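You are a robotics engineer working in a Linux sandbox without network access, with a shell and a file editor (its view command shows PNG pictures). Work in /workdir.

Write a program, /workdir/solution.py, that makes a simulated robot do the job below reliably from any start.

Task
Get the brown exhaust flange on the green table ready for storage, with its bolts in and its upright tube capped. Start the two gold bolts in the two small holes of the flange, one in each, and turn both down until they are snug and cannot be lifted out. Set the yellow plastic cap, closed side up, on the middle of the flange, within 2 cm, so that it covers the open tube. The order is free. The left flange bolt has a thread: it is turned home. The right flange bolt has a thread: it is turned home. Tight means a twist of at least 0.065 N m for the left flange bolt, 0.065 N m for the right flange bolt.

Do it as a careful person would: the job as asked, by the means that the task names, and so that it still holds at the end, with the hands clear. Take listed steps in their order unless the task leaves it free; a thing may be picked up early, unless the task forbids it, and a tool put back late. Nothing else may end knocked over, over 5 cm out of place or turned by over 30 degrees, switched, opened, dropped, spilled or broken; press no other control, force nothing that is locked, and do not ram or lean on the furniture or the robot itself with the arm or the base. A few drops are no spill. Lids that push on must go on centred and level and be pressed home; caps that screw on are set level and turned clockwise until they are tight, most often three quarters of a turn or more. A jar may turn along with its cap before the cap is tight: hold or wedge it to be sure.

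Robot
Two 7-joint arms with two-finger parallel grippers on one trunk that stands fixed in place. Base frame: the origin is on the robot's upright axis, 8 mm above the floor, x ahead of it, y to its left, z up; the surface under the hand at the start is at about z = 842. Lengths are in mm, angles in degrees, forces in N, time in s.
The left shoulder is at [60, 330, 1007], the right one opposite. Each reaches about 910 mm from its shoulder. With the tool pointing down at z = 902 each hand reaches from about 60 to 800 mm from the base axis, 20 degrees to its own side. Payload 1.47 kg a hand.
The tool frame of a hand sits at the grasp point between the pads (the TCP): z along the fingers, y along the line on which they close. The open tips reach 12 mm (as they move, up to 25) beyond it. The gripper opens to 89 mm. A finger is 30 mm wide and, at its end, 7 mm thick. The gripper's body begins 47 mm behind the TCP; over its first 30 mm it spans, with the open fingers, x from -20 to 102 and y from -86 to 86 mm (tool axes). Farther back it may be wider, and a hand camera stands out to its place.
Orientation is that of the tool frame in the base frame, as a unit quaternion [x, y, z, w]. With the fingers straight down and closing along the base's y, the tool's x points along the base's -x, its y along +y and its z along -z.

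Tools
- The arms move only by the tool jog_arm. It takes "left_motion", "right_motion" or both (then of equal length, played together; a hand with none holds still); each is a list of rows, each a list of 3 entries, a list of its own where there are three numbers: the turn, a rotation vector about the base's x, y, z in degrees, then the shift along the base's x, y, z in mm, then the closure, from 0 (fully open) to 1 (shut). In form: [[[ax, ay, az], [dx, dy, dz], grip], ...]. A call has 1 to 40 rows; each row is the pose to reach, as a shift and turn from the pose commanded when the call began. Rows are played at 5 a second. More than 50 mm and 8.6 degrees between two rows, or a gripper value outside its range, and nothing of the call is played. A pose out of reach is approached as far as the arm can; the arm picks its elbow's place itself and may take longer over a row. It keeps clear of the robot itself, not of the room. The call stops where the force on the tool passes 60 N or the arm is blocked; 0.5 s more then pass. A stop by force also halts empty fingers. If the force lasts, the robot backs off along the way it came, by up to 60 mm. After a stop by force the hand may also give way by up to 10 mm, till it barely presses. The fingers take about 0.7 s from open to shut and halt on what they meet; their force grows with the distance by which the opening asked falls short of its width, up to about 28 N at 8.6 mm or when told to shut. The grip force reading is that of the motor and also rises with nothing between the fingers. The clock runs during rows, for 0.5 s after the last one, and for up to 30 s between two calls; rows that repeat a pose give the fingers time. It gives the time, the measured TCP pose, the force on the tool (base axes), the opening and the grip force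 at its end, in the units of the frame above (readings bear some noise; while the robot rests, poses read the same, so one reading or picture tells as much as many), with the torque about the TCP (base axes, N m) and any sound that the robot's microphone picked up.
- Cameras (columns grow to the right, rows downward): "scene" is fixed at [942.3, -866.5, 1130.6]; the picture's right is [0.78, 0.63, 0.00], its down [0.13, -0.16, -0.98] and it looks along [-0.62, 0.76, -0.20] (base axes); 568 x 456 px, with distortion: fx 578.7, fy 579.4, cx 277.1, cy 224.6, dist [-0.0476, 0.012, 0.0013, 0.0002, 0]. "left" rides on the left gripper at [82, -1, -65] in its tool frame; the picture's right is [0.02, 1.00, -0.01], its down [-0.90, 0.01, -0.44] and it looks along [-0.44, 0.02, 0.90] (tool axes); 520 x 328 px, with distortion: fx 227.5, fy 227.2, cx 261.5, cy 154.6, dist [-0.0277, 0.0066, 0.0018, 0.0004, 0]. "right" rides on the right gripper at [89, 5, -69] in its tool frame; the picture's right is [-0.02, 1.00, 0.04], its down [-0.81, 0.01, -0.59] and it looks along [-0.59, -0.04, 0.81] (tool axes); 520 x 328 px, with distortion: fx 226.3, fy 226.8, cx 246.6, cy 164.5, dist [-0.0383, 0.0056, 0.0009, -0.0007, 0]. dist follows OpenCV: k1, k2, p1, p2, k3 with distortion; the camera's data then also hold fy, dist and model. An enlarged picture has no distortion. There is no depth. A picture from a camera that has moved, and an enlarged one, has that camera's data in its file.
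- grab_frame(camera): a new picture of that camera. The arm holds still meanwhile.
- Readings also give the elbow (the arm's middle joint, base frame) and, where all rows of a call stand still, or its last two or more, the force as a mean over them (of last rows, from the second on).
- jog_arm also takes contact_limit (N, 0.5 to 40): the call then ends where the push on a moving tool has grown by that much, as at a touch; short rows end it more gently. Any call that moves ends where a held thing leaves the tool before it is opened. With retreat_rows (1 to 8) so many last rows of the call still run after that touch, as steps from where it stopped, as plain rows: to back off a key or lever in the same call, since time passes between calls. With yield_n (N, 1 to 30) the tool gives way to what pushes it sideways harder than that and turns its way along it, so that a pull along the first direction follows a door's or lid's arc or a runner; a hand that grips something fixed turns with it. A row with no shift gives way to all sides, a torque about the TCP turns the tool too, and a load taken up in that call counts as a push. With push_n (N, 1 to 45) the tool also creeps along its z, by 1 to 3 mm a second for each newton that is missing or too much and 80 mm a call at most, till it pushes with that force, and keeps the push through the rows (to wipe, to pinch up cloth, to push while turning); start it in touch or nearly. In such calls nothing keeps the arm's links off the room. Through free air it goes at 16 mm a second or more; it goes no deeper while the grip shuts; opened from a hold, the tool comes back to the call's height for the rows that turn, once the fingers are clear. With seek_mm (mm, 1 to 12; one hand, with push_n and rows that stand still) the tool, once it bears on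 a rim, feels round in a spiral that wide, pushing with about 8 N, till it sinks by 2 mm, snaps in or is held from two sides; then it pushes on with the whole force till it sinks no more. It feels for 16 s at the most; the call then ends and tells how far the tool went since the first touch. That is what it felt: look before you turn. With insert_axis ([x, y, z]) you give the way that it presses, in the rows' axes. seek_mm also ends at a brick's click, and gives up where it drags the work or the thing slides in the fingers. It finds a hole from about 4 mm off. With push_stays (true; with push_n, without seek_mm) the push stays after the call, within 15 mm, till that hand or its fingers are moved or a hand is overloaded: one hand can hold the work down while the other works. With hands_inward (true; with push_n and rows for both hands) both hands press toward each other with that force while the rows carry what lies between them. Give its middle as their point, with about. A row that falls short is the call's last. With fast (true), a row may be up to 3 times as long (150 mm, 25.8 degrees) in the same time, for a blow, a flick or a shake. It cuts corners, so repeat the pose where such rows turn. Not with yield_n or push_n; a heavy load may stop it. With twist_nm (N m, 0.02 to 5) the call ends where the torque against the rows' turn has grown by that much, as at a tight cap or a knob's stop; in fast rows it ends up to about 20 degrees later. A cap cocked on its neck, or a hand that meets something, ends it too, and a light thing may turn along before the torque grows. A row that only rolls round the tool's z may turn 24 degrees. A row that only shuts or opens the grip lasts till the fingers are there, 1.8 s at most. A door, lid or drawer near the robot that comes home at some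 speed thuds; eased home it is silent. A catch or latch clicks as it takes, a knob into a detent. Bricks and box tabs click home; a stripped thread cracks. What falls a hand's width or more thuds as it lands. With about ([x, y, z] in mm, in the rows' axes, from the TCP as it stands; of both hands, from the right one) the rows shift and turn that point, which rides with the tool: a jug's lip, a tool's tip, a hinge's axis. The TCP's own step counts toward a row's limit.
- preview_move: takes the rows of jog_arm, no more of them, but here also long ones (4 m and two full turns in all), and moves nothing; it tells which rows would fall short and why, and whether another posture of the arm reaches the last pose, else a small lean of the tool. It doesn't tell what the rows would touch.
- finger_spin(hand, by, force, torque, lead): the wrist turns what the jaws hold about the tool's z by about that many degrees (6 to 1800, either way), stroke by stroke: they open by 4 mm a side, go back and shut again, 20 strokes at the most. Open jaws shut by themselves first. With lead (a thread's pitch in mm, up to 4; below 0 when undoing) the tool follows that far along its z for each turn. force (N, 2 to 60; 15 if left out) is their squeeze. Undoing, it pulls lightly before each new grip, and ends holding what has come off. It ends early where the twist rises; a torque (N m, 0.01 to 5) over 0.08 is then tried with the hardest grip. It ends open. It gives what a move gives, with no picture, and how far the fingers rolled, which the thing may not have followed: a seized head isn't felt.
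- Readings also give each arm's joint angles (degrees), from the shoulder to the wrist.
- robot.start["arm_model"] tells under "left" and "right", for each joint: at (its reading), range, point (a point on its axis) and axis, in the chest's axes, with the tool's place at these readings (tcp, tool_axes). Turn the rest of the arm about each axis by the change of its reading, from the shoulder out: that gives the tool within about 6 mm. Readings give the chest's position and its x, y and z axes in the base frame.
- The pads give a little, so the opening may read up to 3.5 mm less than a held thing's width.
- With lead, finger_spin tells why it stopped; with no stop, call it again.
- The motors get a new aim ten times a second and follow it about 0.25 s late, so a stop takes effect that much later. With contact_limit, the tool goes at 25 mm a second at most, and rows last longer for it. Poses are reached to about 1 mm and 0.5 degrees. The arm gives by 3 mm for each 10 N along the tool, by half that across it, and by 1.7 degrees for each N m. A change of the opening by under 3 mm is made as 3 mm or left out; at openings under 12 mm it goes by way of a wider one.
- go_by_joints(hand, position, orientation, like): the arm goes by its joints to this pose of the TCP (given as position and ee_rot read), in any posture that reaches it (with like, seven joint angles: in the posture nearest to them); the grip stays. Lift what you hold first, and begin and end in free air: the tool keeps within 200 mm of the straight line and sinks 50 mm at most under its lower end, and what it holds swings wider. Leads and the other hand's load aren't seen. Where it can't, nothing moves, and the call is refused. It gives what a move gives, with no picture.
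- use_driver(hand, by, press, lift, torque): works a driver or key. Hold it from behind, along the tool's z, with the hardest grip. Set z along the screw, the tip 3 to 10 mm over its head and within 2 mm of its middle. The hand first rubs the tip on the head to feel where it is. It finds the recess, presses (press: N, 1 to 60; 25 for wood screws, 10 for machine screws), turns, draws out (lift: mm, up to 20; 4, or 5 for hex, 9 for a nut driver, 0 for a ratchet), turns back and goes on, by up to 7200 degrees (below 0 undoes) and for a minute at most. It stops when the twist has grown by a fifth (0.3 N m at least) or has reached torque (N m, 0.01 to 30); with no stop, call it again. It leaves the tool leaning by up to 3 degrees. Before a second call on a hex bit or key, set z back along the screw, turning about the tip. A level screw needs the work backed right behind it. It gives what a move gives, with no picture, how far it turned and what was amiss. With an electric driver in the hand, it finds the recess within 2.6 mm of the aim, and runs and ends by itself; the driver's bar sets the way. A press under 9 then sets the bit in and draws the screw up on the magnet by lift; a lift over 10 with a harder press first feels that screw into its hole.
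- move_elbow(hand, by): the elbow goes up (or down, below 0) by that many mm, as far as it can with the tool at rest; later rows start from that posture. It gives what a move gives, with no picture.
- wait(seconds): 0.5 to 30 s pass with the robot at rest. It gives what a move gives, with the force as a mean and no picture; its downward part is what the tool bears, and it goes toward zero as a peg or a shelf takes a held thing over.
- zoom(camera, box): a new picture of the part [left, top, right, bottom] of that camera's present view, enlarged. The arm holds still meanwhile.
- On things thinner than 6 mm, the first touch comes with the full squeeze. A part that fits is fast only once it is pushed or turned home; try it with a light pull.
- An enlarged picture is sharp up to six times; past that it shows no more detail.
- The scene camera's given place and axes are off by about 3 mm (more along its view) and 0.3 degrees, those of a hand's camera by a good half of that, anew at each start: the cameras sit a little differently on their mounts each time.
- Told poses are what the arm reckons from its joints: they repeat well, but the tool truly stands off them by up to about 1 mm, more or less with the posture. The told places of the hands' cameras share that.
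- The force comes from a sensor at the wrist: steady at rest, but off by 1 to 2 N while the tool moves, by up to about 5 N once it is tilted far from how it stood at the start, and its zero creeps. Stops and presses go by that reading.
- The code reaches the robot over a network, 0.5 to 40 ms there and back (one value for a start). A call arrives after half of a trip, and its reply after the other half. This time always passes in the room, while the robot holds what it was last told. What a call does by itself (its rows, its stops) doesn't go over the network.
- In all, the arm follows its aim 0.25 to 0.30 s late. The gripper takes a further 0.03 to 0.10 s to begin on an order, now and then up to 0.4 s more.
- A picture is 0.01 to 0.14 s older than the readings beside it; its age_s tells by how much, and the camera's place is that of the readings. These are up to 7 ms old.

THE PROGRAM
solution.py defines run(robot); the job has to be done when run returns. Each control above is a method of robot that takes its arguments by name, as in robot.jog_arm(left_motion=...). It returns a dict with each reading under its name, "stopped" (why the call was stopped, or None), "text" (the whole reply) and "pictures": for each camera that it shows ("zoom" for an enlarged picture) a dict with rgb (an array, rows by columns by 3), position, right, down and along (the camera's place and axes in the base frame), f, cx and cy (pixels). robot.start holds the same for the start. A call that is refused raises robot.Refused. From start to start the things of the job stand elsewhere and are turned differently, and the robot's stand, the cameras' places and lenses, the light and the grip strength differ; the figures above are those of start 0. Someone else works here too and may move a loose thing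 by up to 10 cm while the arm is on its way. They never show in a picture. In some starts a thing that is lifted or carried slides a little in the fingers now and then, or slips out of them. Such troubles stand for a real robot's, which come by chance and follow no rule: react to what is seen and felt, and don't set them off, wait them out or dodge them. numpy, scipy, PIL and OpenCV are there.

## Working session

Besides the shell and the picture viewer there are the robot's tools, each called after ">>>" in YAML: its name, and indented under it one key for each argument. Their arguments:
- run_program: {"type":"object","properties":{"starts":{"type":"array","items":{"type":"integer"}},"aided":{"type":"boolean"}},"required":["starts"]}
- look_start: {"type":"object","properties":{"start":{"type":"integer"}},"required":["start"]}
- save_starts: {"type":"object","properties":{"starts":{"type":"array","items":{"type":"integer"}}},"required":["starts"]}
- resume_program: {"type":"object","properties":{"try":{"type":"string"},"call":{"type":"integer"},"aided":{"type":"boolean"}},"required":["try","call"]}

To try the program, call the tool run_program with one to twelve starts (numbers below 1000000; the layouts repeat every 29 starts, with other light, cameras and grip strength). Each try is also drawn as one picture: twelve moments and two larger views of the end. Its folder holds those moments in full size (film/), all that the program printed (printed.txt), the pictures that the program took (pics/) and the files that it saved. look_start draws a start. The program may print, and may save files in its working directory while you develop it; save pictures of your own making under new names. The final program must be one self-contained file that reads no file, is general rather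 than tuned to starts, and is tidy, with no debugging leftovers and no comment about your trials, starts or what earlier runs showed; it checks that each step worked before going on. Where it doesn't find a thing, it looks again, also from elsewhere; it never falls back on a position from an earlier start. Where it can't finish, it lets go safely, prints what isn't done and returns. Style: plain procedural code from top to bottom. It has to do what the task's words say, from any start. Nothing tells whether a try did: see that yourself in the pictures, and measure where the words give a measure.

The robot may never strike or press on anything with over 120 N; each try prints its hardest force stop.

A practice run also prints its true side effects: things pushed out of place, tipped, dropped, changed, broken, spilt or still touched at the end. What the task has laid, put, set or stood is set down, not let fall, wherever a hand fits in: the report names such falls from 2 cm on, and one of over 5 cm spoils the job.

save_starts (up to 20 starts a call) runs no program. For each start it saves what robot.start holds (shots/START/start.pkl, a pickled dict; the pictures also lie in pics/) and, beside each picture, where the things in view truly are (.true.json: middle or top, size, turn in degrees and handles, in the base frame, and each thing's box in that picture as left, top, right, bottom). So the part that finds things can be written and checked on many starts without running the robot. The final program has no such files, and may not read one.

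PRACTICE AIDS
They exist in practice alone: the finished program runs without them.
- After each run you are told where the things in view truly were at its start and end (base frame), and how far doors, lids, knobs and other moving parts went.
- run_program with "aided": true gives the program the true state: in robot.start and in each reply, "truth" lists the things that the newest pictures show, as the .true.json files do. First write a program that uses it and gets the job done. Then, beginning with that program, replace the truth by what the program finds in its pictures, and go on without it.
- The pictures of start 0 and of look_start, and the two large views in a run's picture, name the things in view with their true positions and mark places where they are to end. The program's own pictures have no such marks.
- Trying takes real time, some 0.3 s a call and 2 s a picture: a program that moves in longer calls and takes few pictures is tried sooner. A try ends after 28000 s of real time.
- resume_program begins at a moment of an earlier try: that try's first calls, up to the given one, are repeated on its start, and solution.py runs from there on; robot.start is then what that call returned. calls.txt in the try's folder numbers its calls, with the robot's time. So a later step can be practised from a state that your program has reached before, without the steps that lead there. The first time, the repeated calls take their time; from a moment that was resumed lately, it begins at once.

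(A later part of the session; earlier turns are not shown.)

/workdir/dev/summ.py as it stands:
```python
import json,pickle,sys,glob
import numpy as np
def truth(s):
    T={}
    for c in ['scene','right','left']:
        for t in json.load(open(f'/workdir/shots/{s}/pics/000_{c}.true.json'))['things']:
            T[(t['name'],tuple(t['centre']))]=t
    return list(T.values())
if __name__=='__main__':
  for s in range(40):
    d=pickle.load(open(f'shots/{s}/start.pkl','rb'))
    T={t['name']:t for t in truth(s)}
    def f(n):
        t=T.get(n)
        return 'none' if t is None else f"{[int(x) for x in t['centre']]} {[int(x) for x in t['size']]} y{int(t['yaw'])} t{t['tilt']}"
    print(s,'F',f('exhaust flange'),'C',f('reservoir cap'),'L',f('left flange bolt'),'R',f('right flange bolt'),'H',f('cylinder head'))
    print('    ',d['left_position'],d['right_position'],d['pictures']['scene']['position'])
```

View /workdir/dev/m_scene_0.png

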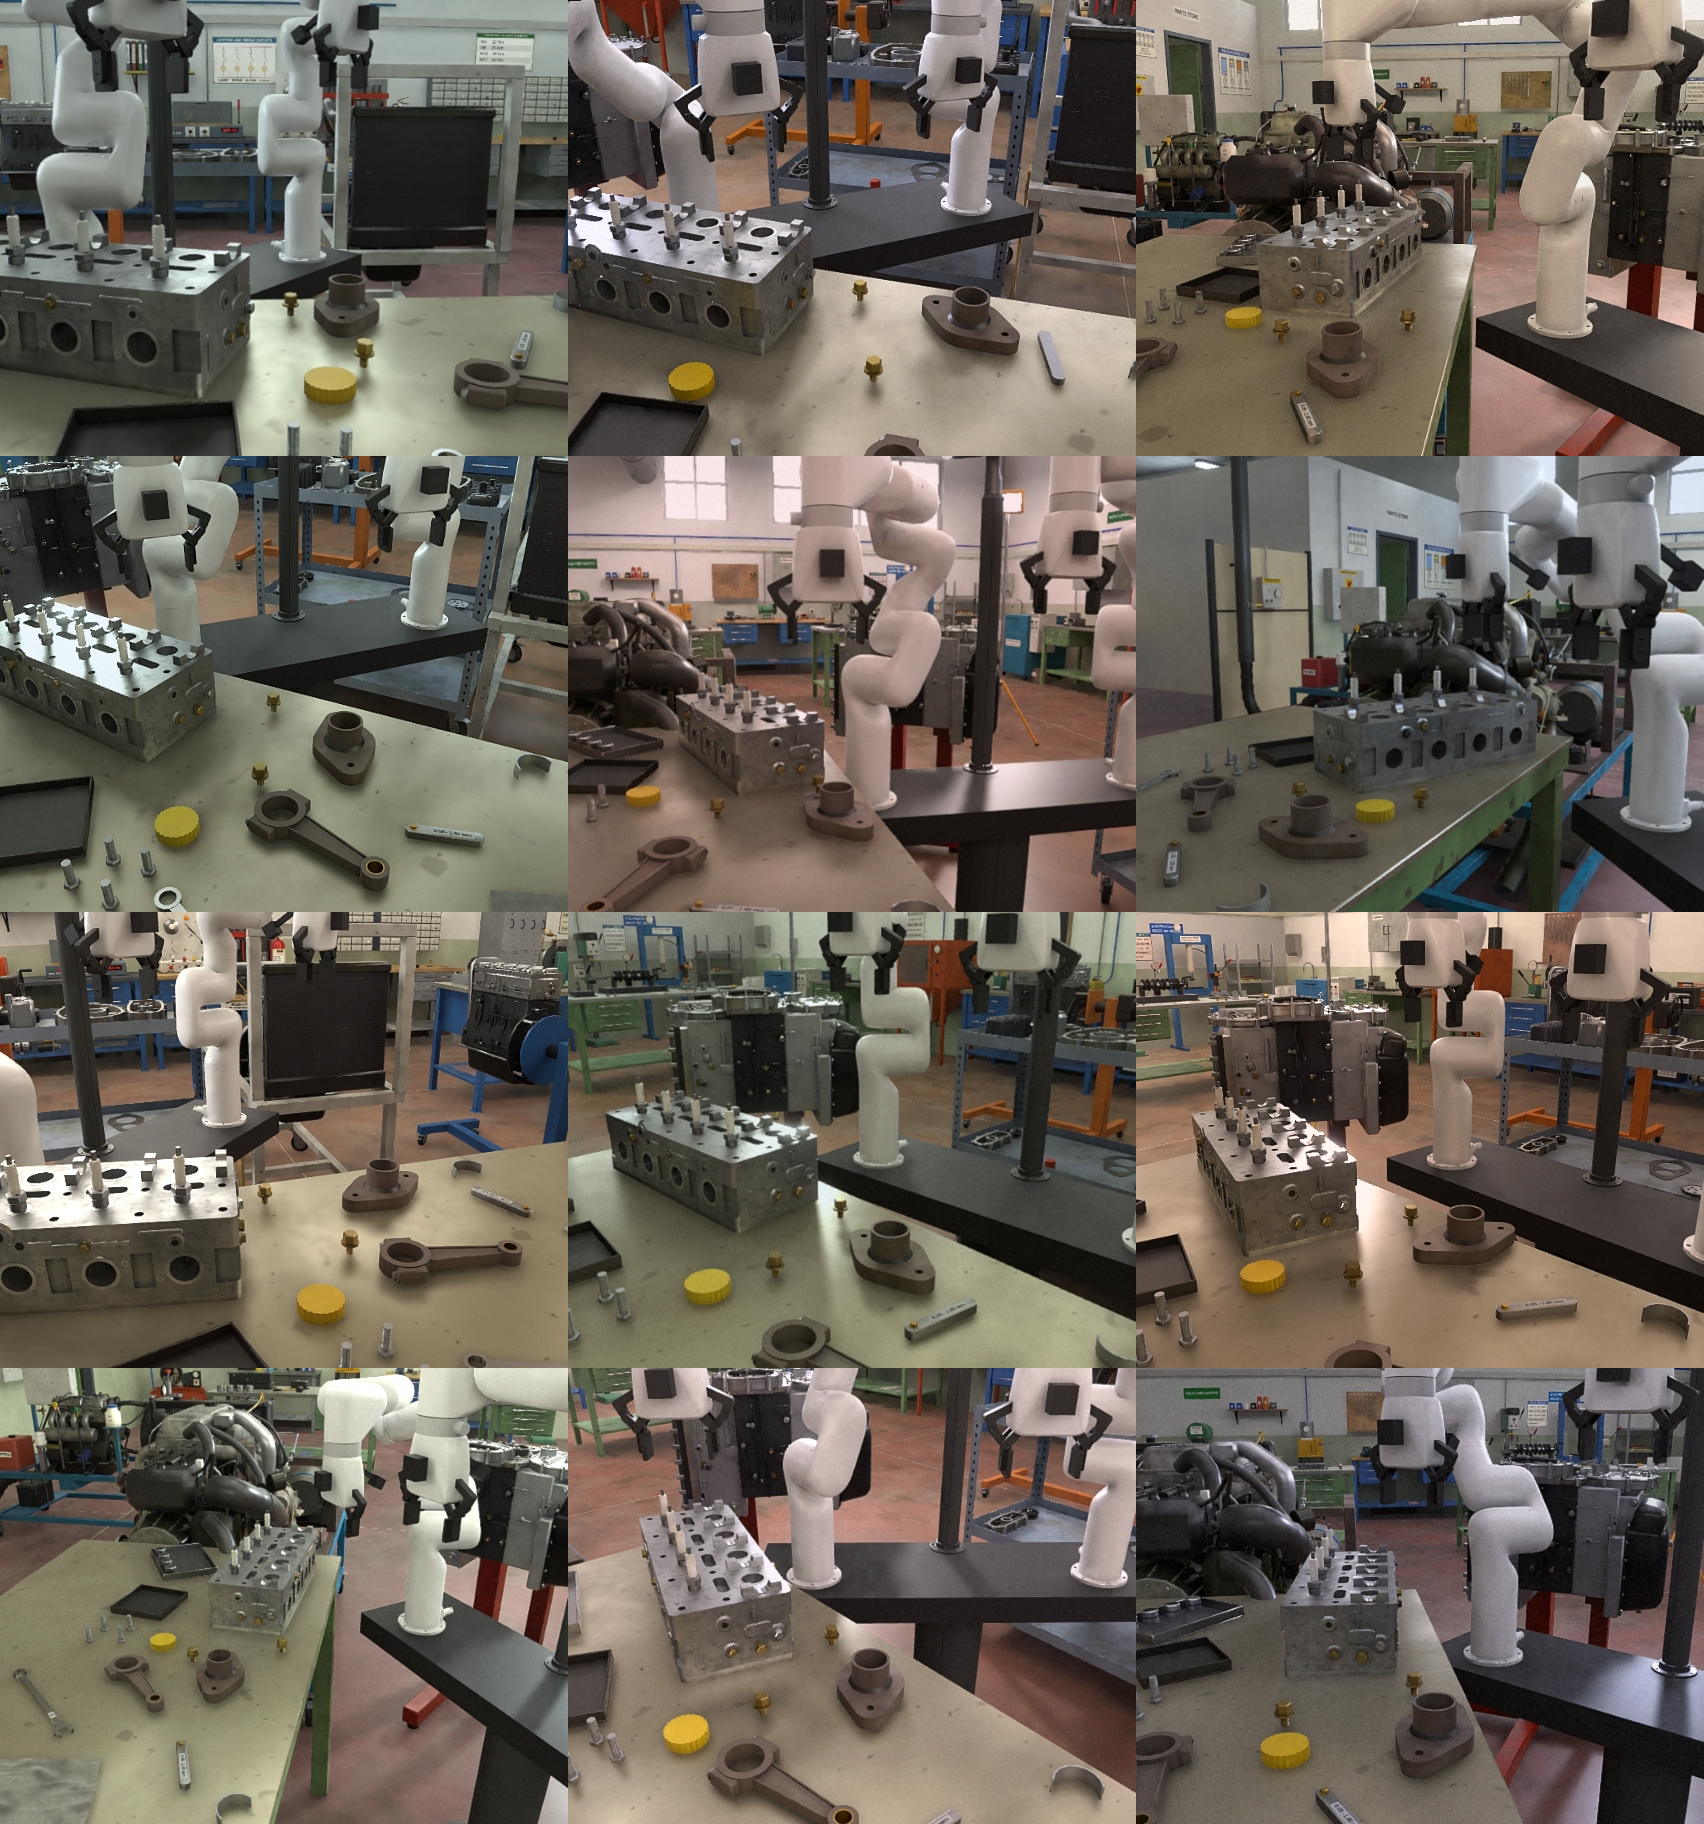

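View /workdir/dev/m_right_0.png

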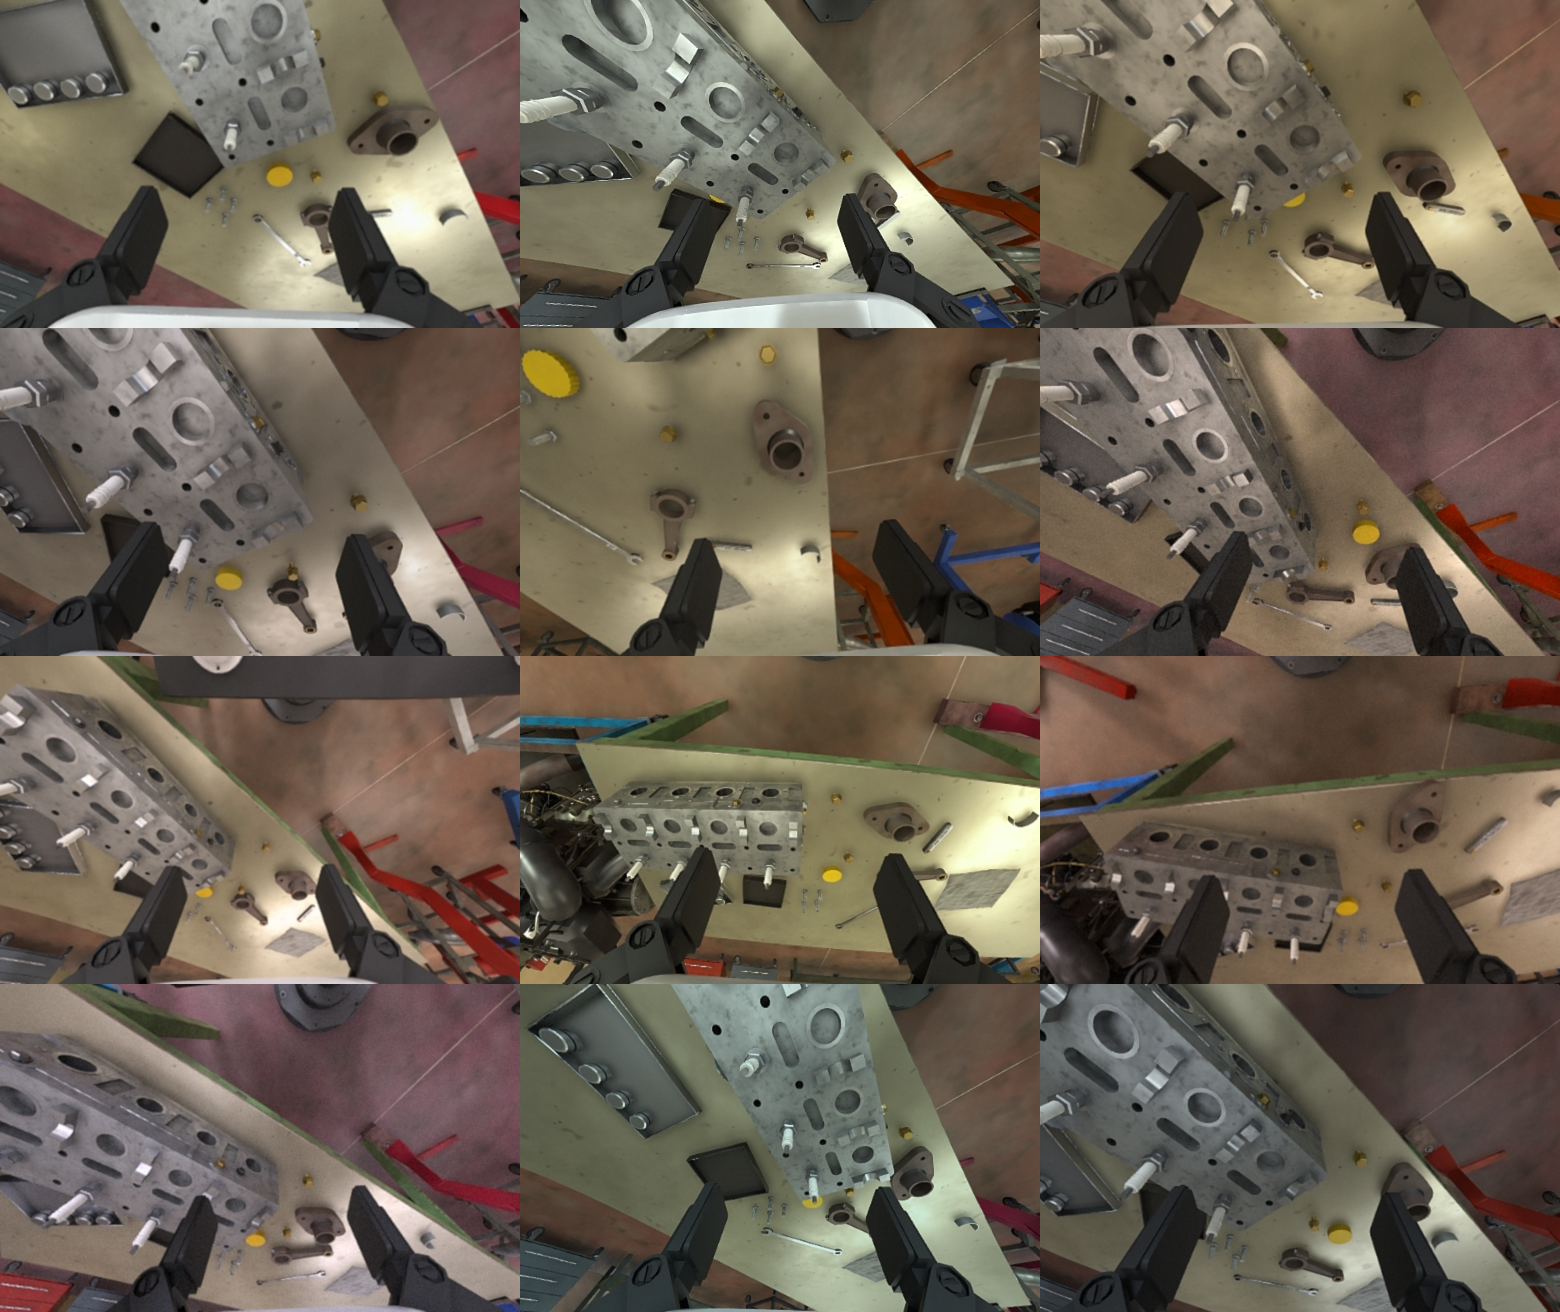

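View /workdir/dev/m_scene_1.png

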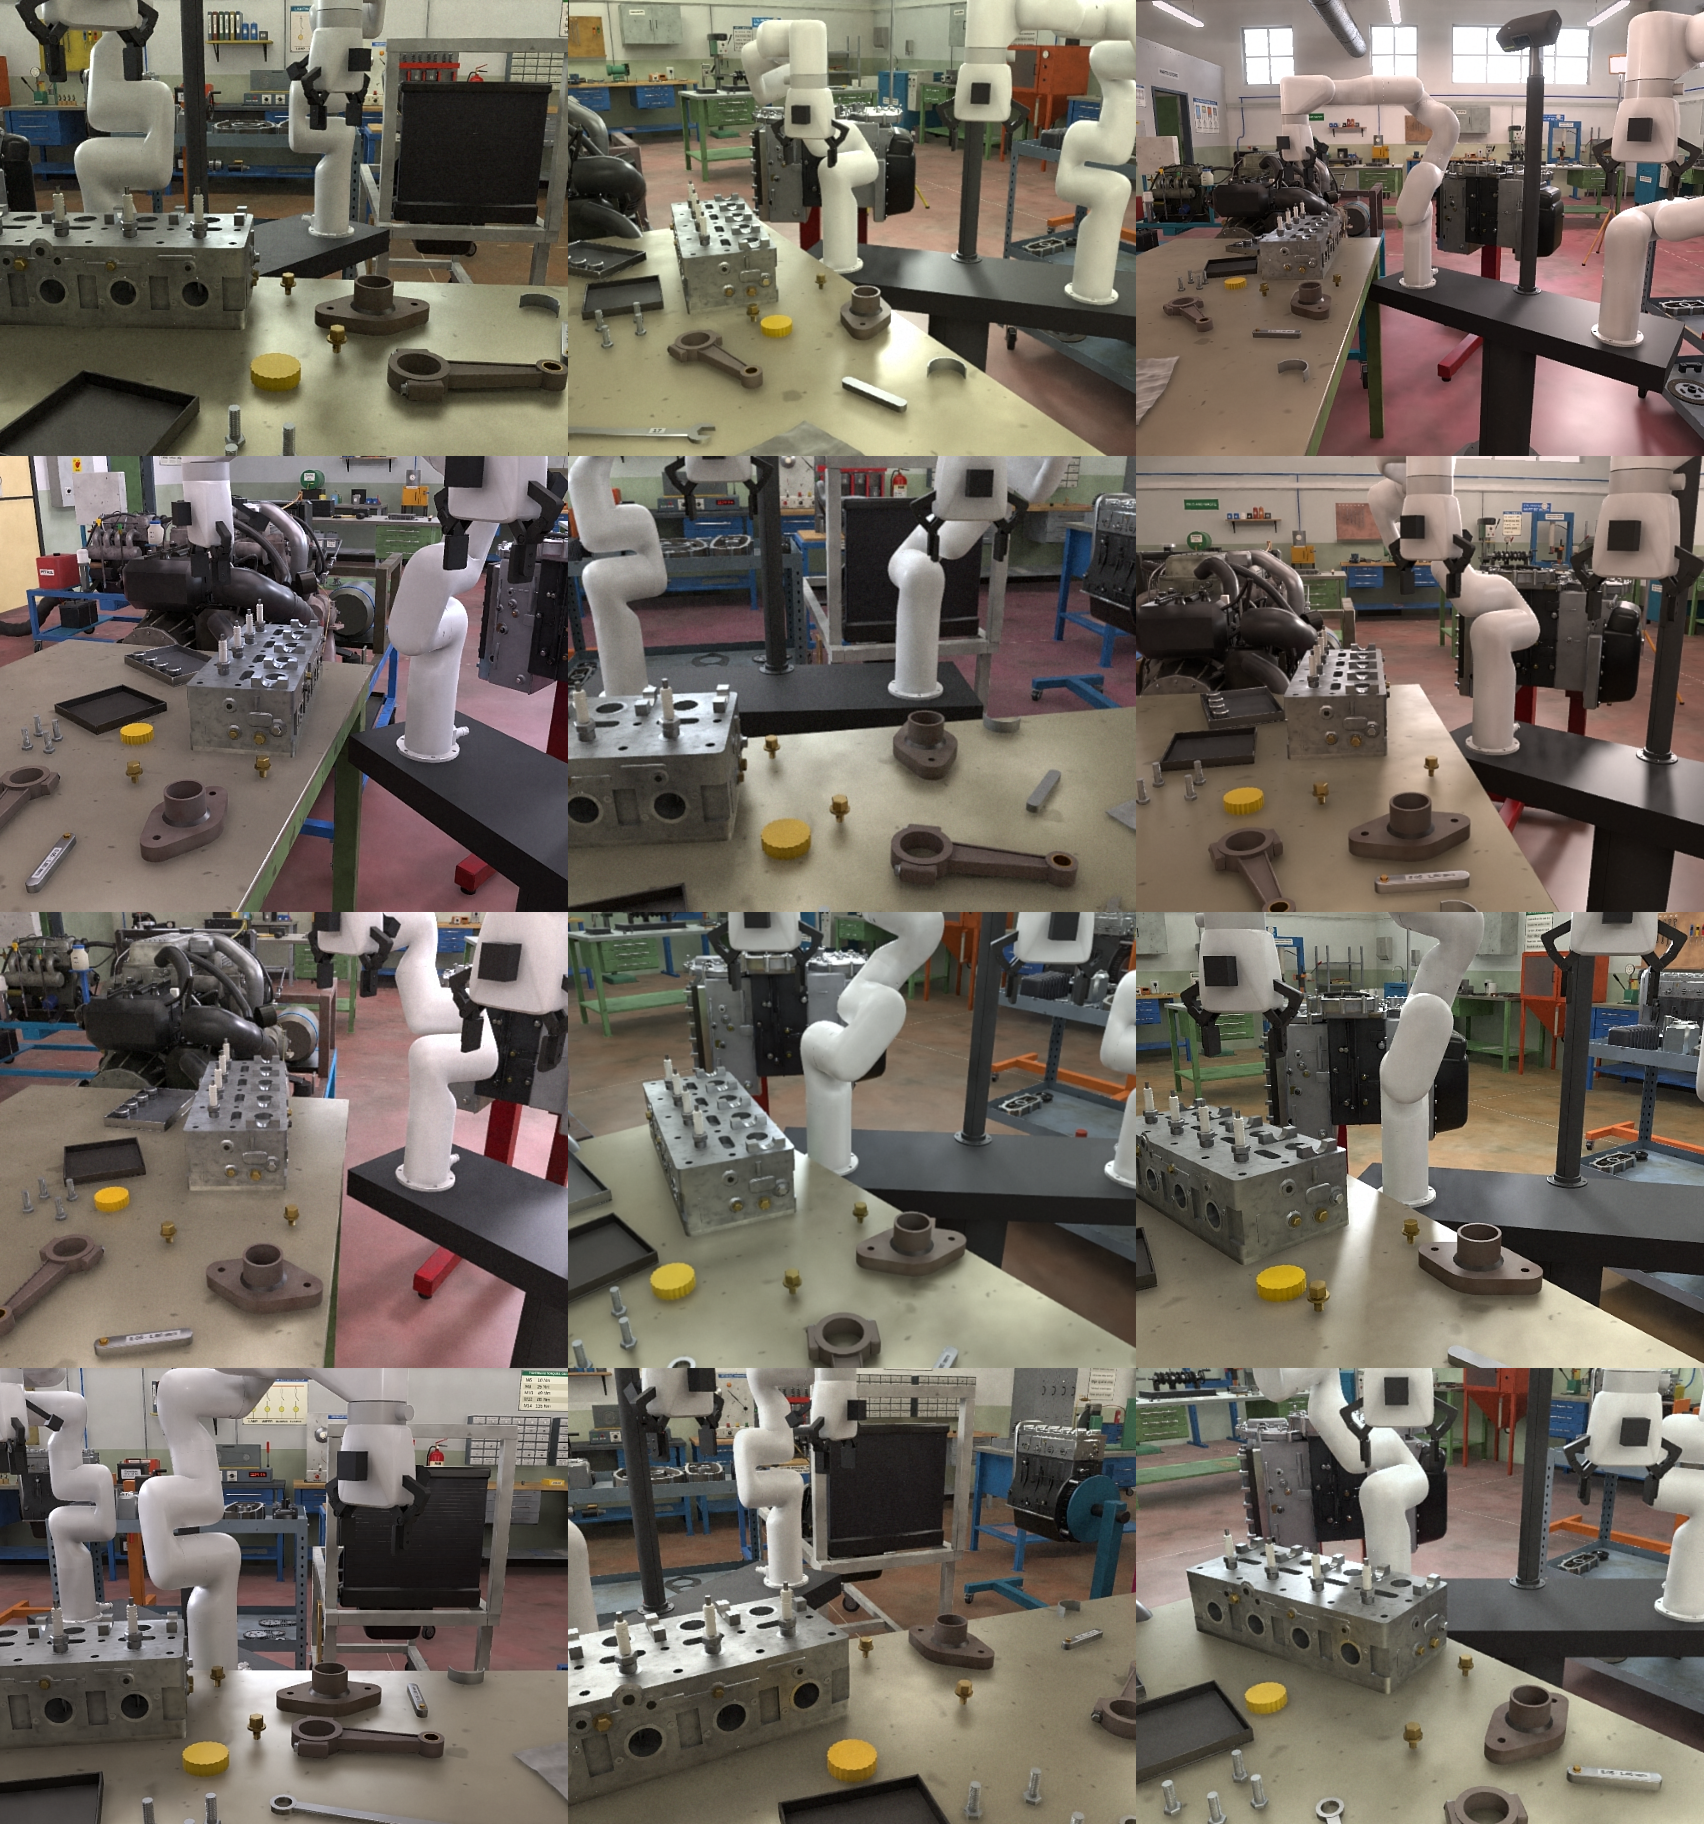

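```bash
cd /workdir && cat > dev/layouts.py <<'E'
import sys; sys.path.insert(0,'dev')
from summ import truth
import cv2, numpy as np
W=300
im=np.full((W*5,W*6,3),255,np.uint8)
for s in range(29):
    T=truth(s)+(truth(s+29) if s<11 else [])
    L=[t for t in T if t['name']=='left flange bolt'][0]
    c=np.array(L['centre'][:2])
    a=np.radians(L['yaw']); R=np.array([[np.cos(a),np.sin(a)],[-np.sin(a),np.cos(a)]])
    sub=im[(s//6)*W:(s//6+1)*W,(s%6)*W:(s%6+1)*W]
    def P(p):
        q=R@(np.array(p[:2])-c); return (int(W/2-q[1]*0.3),int(W*0.4-q[0]*0.3))
    for t in T:
        y=np.radians(t['yaw']); u=np.array([np.cos(y),np.sin(y)]); v=np.array([-u[1],u[0]])
        m=np.array(t['centre'][:2]); sx,sy=t['size'][:2]
        col={'exhaust flange':(0,0,200),'reservoir cap':(0,200,200),'left flange bolt':(0,150,0),'right flange bolt':(200,0,0)}.get(t['name'],(100,100,100))
        cv2.polylines(sub,[np.array([P(m+i*u*sx/2+j*v*sy/2) for i,j in((1,1),(1,-1),(-1,-1),(-1,1))])],True,col,1)
    cv2.circle(sub,P((60,330)),5,(255,0,255),-1);cv2.circle(sub,P((60,-330)),5,(0,0,0),-1)
    cv2.putText(sub,str(s),(3,14),0,0.5,(0,0,0)); cv2.rectangle(sub,(0,0),(W,W),(0,0,0))
cv2.imwrite('dev/layouts.png',im)
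names=set()
for s in range(40):
    for t in truth(s): names.add((t['name'],tuple(t['size'])))
print(names)
E
python3 dev/layouts.py
```

```text
Traceback (most recent call last):
  File "/workdir/dev/layouts.py", line 15, in <module>
    y=np.radians(t['yaw']); u=np.array([np.cos(y),np.sin(y)]); v=np.array([-u[1],u[0]])
                 ~^^^^^^^
KeyError: 'yaw'
```

View /workdir/dev/layouts.png

```text
The path /workdir/dev/layouts.png does not exist. Please provide a valid path.
```

```bash
cd /workdir && sed -i "s/    for t in T:/    for t in T:\n        if 'yaw' not in t or 'size' not in t: print(s,t); continue/; s/tuple(t\['size'\])/tuple(t.get('size',[]))/" dev/layouts.py && python3 dev/layouts.py | cut -c1-1500 | tail -12
```

```text
21 {'name': 'shop rag', 'centre': [11.0, 1085.0, 854.0], 'corners': [[-25.0, 1221.0, 854.0], [-120.0, 1047.0, 854.0], [53.0, 953.0, 854.0], [149.0, 1127.0, 854.0]], 'top_z': 856.0, 'own_corners': [[149.0, 1127.0, 854.0], [-25.0, 1221.0, 854.0], [-120.0, 1047.0, 854.0], [53.0, 953.0, 854.0]], 'lies_open': 1.0, 'box': [423, -21, 547, 168]}
{('bolt dish', (136.0, 136.0, 19.0)), ('third spark plug', (23.0, 20.0, 78.0)), ('exhaust flange', (154.0, 92.0, 55.0)), ('bearing shell', (56.0, 28.0, 20.0)), ('m-ten bolt', (18.0, 16.0, 36.0)), ('bearing shell', (57.0, 29.0, 18.0)), ('shop rag', ()), ('bearing shell', (52.0, 26.0, 20.0)), ('tappet tray', (207.0, 147.0, 22.0)), ('cylinder head', (400.0, 170.0, 125.0)), ('feeler gauge', (95.0, 15.0, 11.0)), ('feeler gauge', (99.0, 16.0, 11.0)), ('bearing shell', (57.0, 29.0, 19.0)), ('fourth spark plug', (23.0, 20.0, 78.0)), ('feeler gauge', (97.0, 16.0, 11.0)), ('second spark plug', (23.0, 20.0, 78.0)), ('first spark plug', (23.0, 20.0, 78.0)), ('bolt dish', (138.0, 138.0, 18.0)), ('tappet tray',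 (217.0, 147.0, 21.0)), ('bearing shell', (55.0, 27.0, 21.0)), ('tappet tray', (212.0, 144.0, 21.0)), ('left flange bolt', (24.0, 24.0, 31.0)), ('bearing shell', (55.0, 28.0, 18.0)), ('bearing shell', (57.0, 28.0, 18.0)), ('reservoir cap', (53.0, 53.0, 16.0)), ('tappet tray', (215.0, 146.0, 21.0)), ('bolt dish', (149.0, 149.0, 18.0)), ('spanner', (286.0, 35.0, 7.0)), ('bolt dish', (140.0, 140.0, 19.0)), ('bearing shell', (50.0, 25.0, 18.0)), ('bolt dish', (129.0, 129.0, 19.0)), ('feeler gauge', (103.0, 16.0, 11.0)), ('bolt dish', (133.0, 133.0, 18.0)), ('bolt dish', (149.0, 149.0, 19.0)), ('bearing shell', (50.0, 25.0, 19.0)), ('bolt dish', (139.0, 139.0, 18.0)), ('feeler gauge', (103.0, 16.0, 12.0)), ('bolt dish', (148.0, 148.0, 19.0)), ('tappet tray', (209.0, 145.0, 21.0)), ('right
```

View /workdir/dev/layouts.png

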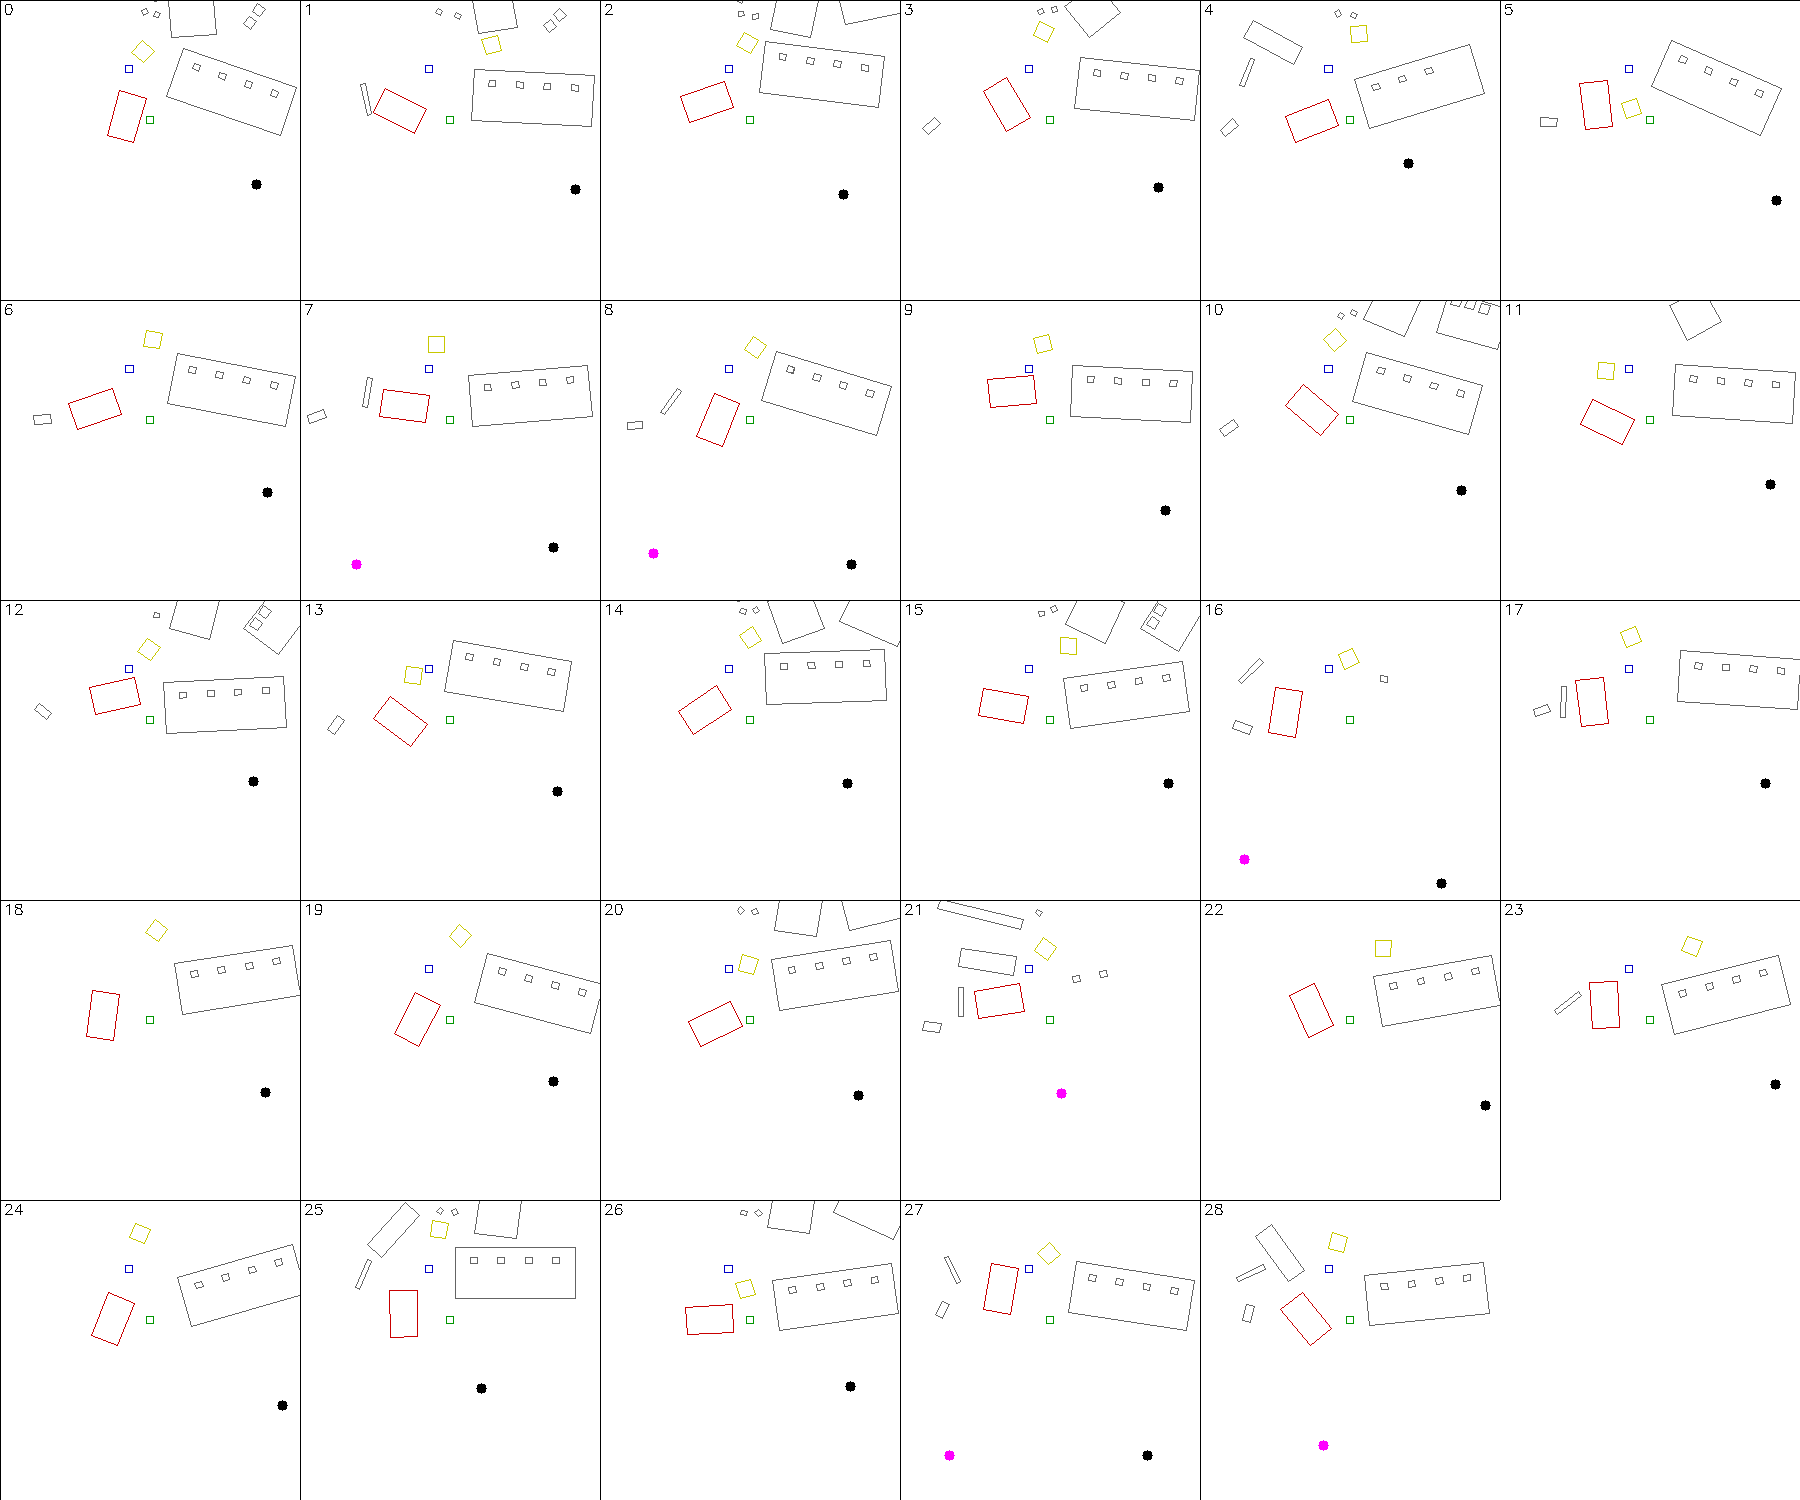

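```bash
cd /workdir && cat > dev/base0.py <<'E'
import pickle, time
import numpy as np, cv2
from scipy.spatial.transform import Rotation as Rot
S={'n':0}
def down(yaw,tilt=0):
    return Rot.from_euler('z',yaw,degrees=True)*Rot.from_euler('y',tilt,degrees=True)*Rot.from_quat([0,1,0,0])
def keep(r,show=False):
    S['r']=r
    if show: print('   |',' ; '.join(l for l in r['text'].split('\n') if not l.startswith(('chest',S['other']+'_')) and 'elbow' not in l))
    return r
def pose(h): return np.array(S['r'][h+'_position']),Rot.from_quat(S['r'][h+'_ee_rot'])
def move(robot,h,p,R=None,grip=None,step=45,show=False,**k):
    p0,R0=pose(h)
    if grip is not None: S['g']=grip
    d=np.array(p,float)-p0; a=np.zeros(3) if R is None else (R*R0.inv()).as_rotvec(degrees=True)
    n=int(max(1,np.ceil(np.linalg.norm(d)/step),np.ceil(np.linalg.norm(a)/8)))
    rows=[[list(a*i/n),list(d*i/n),S['g']] for i in range(1,n+1)]
    r=keep(robot.jog_arm(**{h+'_motion':rows},**k),show)
    if r['stopped']: print('STOP',r['stopped'])
    return r
def project(c,P):
    q=np.asarray(P,float)-c['position']; z=q@c['along']; x=q@c['right']/z; y=q@c['down']/z
    k=c.get('dist',np.zeros(5)); r2=x*x+y*y; g=1+k[0]*r2+k[1]*r2*r2
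    return np.stack([c['f']*(x*g+2*k[2]*x*y+k[3]*(r2+2*x*x))+c['cx'],c.get('fy',c['f'])*(y*g+k[2]*(r2+2*y*y)+2*k[3]*x*y)+c['cy']],-1)
def save(r,name):
    pickle.dump({k:(v if k!='pictures' else {a:dict(b) for a,b in v.items()}) for k,v in r.items()},open(f"{S['n']:02d}_{name}.pkl",'wb')); S['n']+=1
def shot(robot,cam,name,targets=()):
    r=robot.grab_frame(camera=cam); save(r,name); c=r['pictures'][cam]
    for nm,P,rad in targets:
        u=project(c,P); s=rad*c['f']/((np.array(P)-c['position'])@c['along'])
        H,W=c['rgb'].shape[:2]
        box=[int(max(0,u[0]-s)),int(max(0,u[1]-s)),int(min(W,u[0]+s)),int(min(H,u[1]+s))]
        try:
            z=robot.zoom(camera=cam,box=box); save(z,name+'_'+nm)
            zz=z['pictures']['zoom']
            print(name,nm,box,zz['rgb'].shape,zz['f'],zz['cx'],zz['cy'],zz['along'],c['along'])
        except robot.Refused as e: print('refused',e)
    return r
E
cat dev/base0.py > solution.py; cat >> solution.py <<'E'
def run(robot):
    S['other']='left'; S['g']=0; keep(robot.start); h='right'
    T={t['name']:t for t in robot.start['truth']}
    F=np.array(T['exhaust flange']['centre']); B=np.array(T['left flange bolt']['centre']); C=np.array(T['reservoir cap']['centre']);B2=np.array(T['right flange bolt']['centre'])
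    r=shot(robot,'scene','sc',[('F',F,90),('B2',B2,30),('C',C,45)])
    print(r.keys(), r['text'])
    r=move(robot,'left',[350,300,1180]); print(r.keys(), list(r['pictures'].keys())); print(r['text'])
    move(robot,h,[F[0],F[1],1100],down(-90))
    move(robot,h,[F[0],F[1],960],down(-90),show=True)
    shot(robot,h,'f1',[('F',F,90),('B',B,30)])
    move(robot,h,[F[0],F[1]-70,1000],down(-90,30),show=True)
    shot(robot,h,'f2',[('F',F,90),('B',B,30)])
    move(robot,h,[B[0],B[1],960],down(-120),show=True)
    move(robot,h,[B[0],B[1],910],down(-120),grip=0.5,show=True)
    shot(robot,h,'b1',[('B',B,30)])
    move(robot,h,[B[0],B[1],960],down(-120),grip=0.5,show=True)
    for g in (0.2,0.4,0.6,0.7,0.8,0.9,1.0):
        keep(robot.jog_arm(right_motion=[[[0,0,0],[0,0,0],g]]*2)); print(g,S['r']['right_width'],S['r']['right_grasp_force'],S['r']['right_position'])
    p,R=pose(h)
    shot(robot,h,'shut',[('T',p,30)])
    shot(robot,'scene','hand',[('T',p+[0,0,70],130)])
E
```

```text
(no output)
```

>>> run_program:
  starts: [0]
  aided: true

```text
start 0: the program ran to its end; ended at 19 s after 30 calls; force stops 0; side effects: none; picture: runs/003_start0/film.png
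truly, at the start (base frame, mm): exhaust flange middle [533.0, -207.0, 869.0], turned -64.0 degrees; reservoir cap middle [638.0, -404.0, 850.0], turned 90.0 degrees; fourth spark plug middle [471.0, -485.0, 979.0], turned 23.0 degrees; third spark plug middle [387.0, -521.0, 979.0], turned 23.0 degrees; second spark plug middle [303.0, -558.0, 979.0], turned 23.0 degrees; cylinder head middle [329.0, -503.0, 904.0], turned 23.0 degrees; left flange bolt middle [468.0, -251.0, 857.0], turned -48.0 degrees; right flange bolt middle [634.0, -329.0, 857.0], turned -48.0 degrees; bolt dish middle [600.0, -609.0, 851.0], turned 46.0 degrees; bucket tappet middle [437.0, -716.0, 857.0], turned 93.0 degrees; m-ten bolt middle [685.0, -527.0, 860.0], turned 25.0 degrees; m-ten bolt middle [722.0, -507.0, 860.0], turned 67.0 degrees; bucket tappet middle [444.0, -765.0, 857.0], turned 96.0 degrees; m-ten bolt middle [724.0, -565.0, 860.0], turned 58.0 degrees
truly, at the end (base frame, mm): exhaust flange middle [533.0, -207.0, 869.0], turned -64.0 degrees; reservoir cap middle [638.0, -404.0, 850.0], turned 90.0 degrees; fourth spark plug middle [471.0, -485.0, 979.0], turned 23.0 degrees; left flange bolt middle [468.0, -251.0, 857.0], turned -48.0 degrees; third spark plug middle [387.0, -521.0, 979.0], turned 23.0 degrees; right flange bolt middle [634.0, -329.0, 857.0], turned -48.0 degrees; cylinder head middle [329.0, -503.0, 904.0], turned 23.0 degrees; second spark plug middle [303.0, -558.0, 979.0], turned 23.0 degrees; m-ten bolt middle [685.0, -527.0, 860.0], turned 25.0 degrees; m-ten bolt middle [722.0, -507.0, 860.0], turned 67.0 degrees; feeler gauge middle [764.0, -174.0, 847.0], turned 100.0 degrees; first spark plug middle [218.0, -594.0, 979.0], turned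 23.0 degrees; bolt dish middle [600.0, -609.0, 851.0], turned 46.0 degrees; connecting rod middle [823.0, -282.0, 853.0], turned 20.0 degrees; m-ten bolt middle [724.0, -565.0, 860.0], turned 58.0 degrees; m-ten bolt middle [774.0, -530.0, 860.0], turned 15.0 degrees
pproached as far as the arm can: row 1 (row 1: joint 7 at its end (1 is at the shoulder); short by 23.0 mm and 8.0 degrees) ; right joints allow a turn about the tool's z of: [0.0, -360.0]
f2 F [258, 0, 405, 109] (327, 520, 3) 642.8 9.7 485.0 [ 0.3245 -0.4886 -0.8099] [ 0.3245 -0.4886 -0.8099]
f2 B [245, 7, 292, 54] (327, 520, 3) 1504.1 110.6 1067.6 [ 0.3246 -0.4886 -0.8099] [ 0.3245 -0.4886 -0.8099]
   | time: 8.9 ; right_position: [487.4, -310.7, 1122.5] ; right_ee_rot: [0.442, 0.897, 0.001, -0.001] ; right_force: [-0.2, 0.1, 0.2] ; right_moment: [-0.01, -0.03, 0.0] ; right_width: 88.8 ; right_grasp_force: 0.2 ; right_joint angles: [-141.5, -88.9, 26.4, 91.5, 84.4, 153.7, 175.2] ; right hand out of reach, approached as far as the arm can: row 1 (row 1: joint 7 at its end (1 is at the shoulder); short by 19.0 mm and 8.0 degrees) ; right joints allow a turn about the tool's z of: [0.0, -360.0]
   | time: 10.2 ; right_position: [487.4, -310.7, 1122.5] ; right_ee_rot: [0.445, 0.895, 0.0, -0.002] ; right_force: [-0.3, 0.1, 0.2] ; right_moment: [-0.01, -0.04, 0.0] ; right_width: 44.8 ; right_grasp_force: 0.0 ; right_joint angles: [-141.5, -88.9, 26.4, 91.5, 84.3, 153.7, 175.6] ; right hand out of reach, approached as far as the arm can: row 1 (row 1: joint 7 at its end (1 is at the shoulder); short by 25.0 mm and 8.0 degrees) ; right joints allow a turn about the tool's z of: [0.0, -360.0]
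b1 B [245, 7, 292, 54] (327, 520, 3) 1504.1 110.6 1067.6 [ 0.3208 -0.4914 -0.8097] [ 0.3208 -0.4914 -0.8097]
   | time: 11.0 ; right_position: [487.4, -310.7, 1122.5] ; right_ee_rot: [0.445, 0.895, 0.0, -0.002] ; right_force: [-0.3, 0.2, 0.2] ; right_moment: [-0.03, -0.04, 0.0] ; right_width: 44.8 ; right_grasp_force: 0.0 ; right_joint angles: [-141.5, -88.9, 26.4, 91.5, 84.3, 153.7, 175.6] ; right hand out of reach, approached as far as the arm can: row 1 (row 1: joint 7 at its end (1 is at the shoulder); short by 19.0 mm and 7.0 degrees) ; right joints allow a turn about the tool's z of: [0.0, -360.0]
0.2 70.8 0.1 [488.3, -311.7, 1122.7]
0.4 53.5 0.1 [488.3, -311.7, 1122.7]
0.6 35.6 0.0 [488.3, -311.7, 1122.7]
0.7 26.9 0.0 [488.3, -311.7, 1122.7]
0.8 17.6 0.1 [488.3, -311.7, 1122.7]
0.9 9.5 0.0 [488.3, -311.7, 1122.7]
1.0 0.0 22.6 [488.3, -311.7, 1122.7]
shut T [183, 168, 308, 293] (327, 520, 3) 585.7 262.6 -9.0 [ 0.3206 -0.4914 -0.8098] [ 0.3206 -0.4914 -0.8098]
hand T [165, 0, 383, 161] (453, 568, 3) 1493.3 292.0 600.9 [-0.6173  0.7604 -0.202 ] [-0.6173  0.7604 -0.202 ]
```

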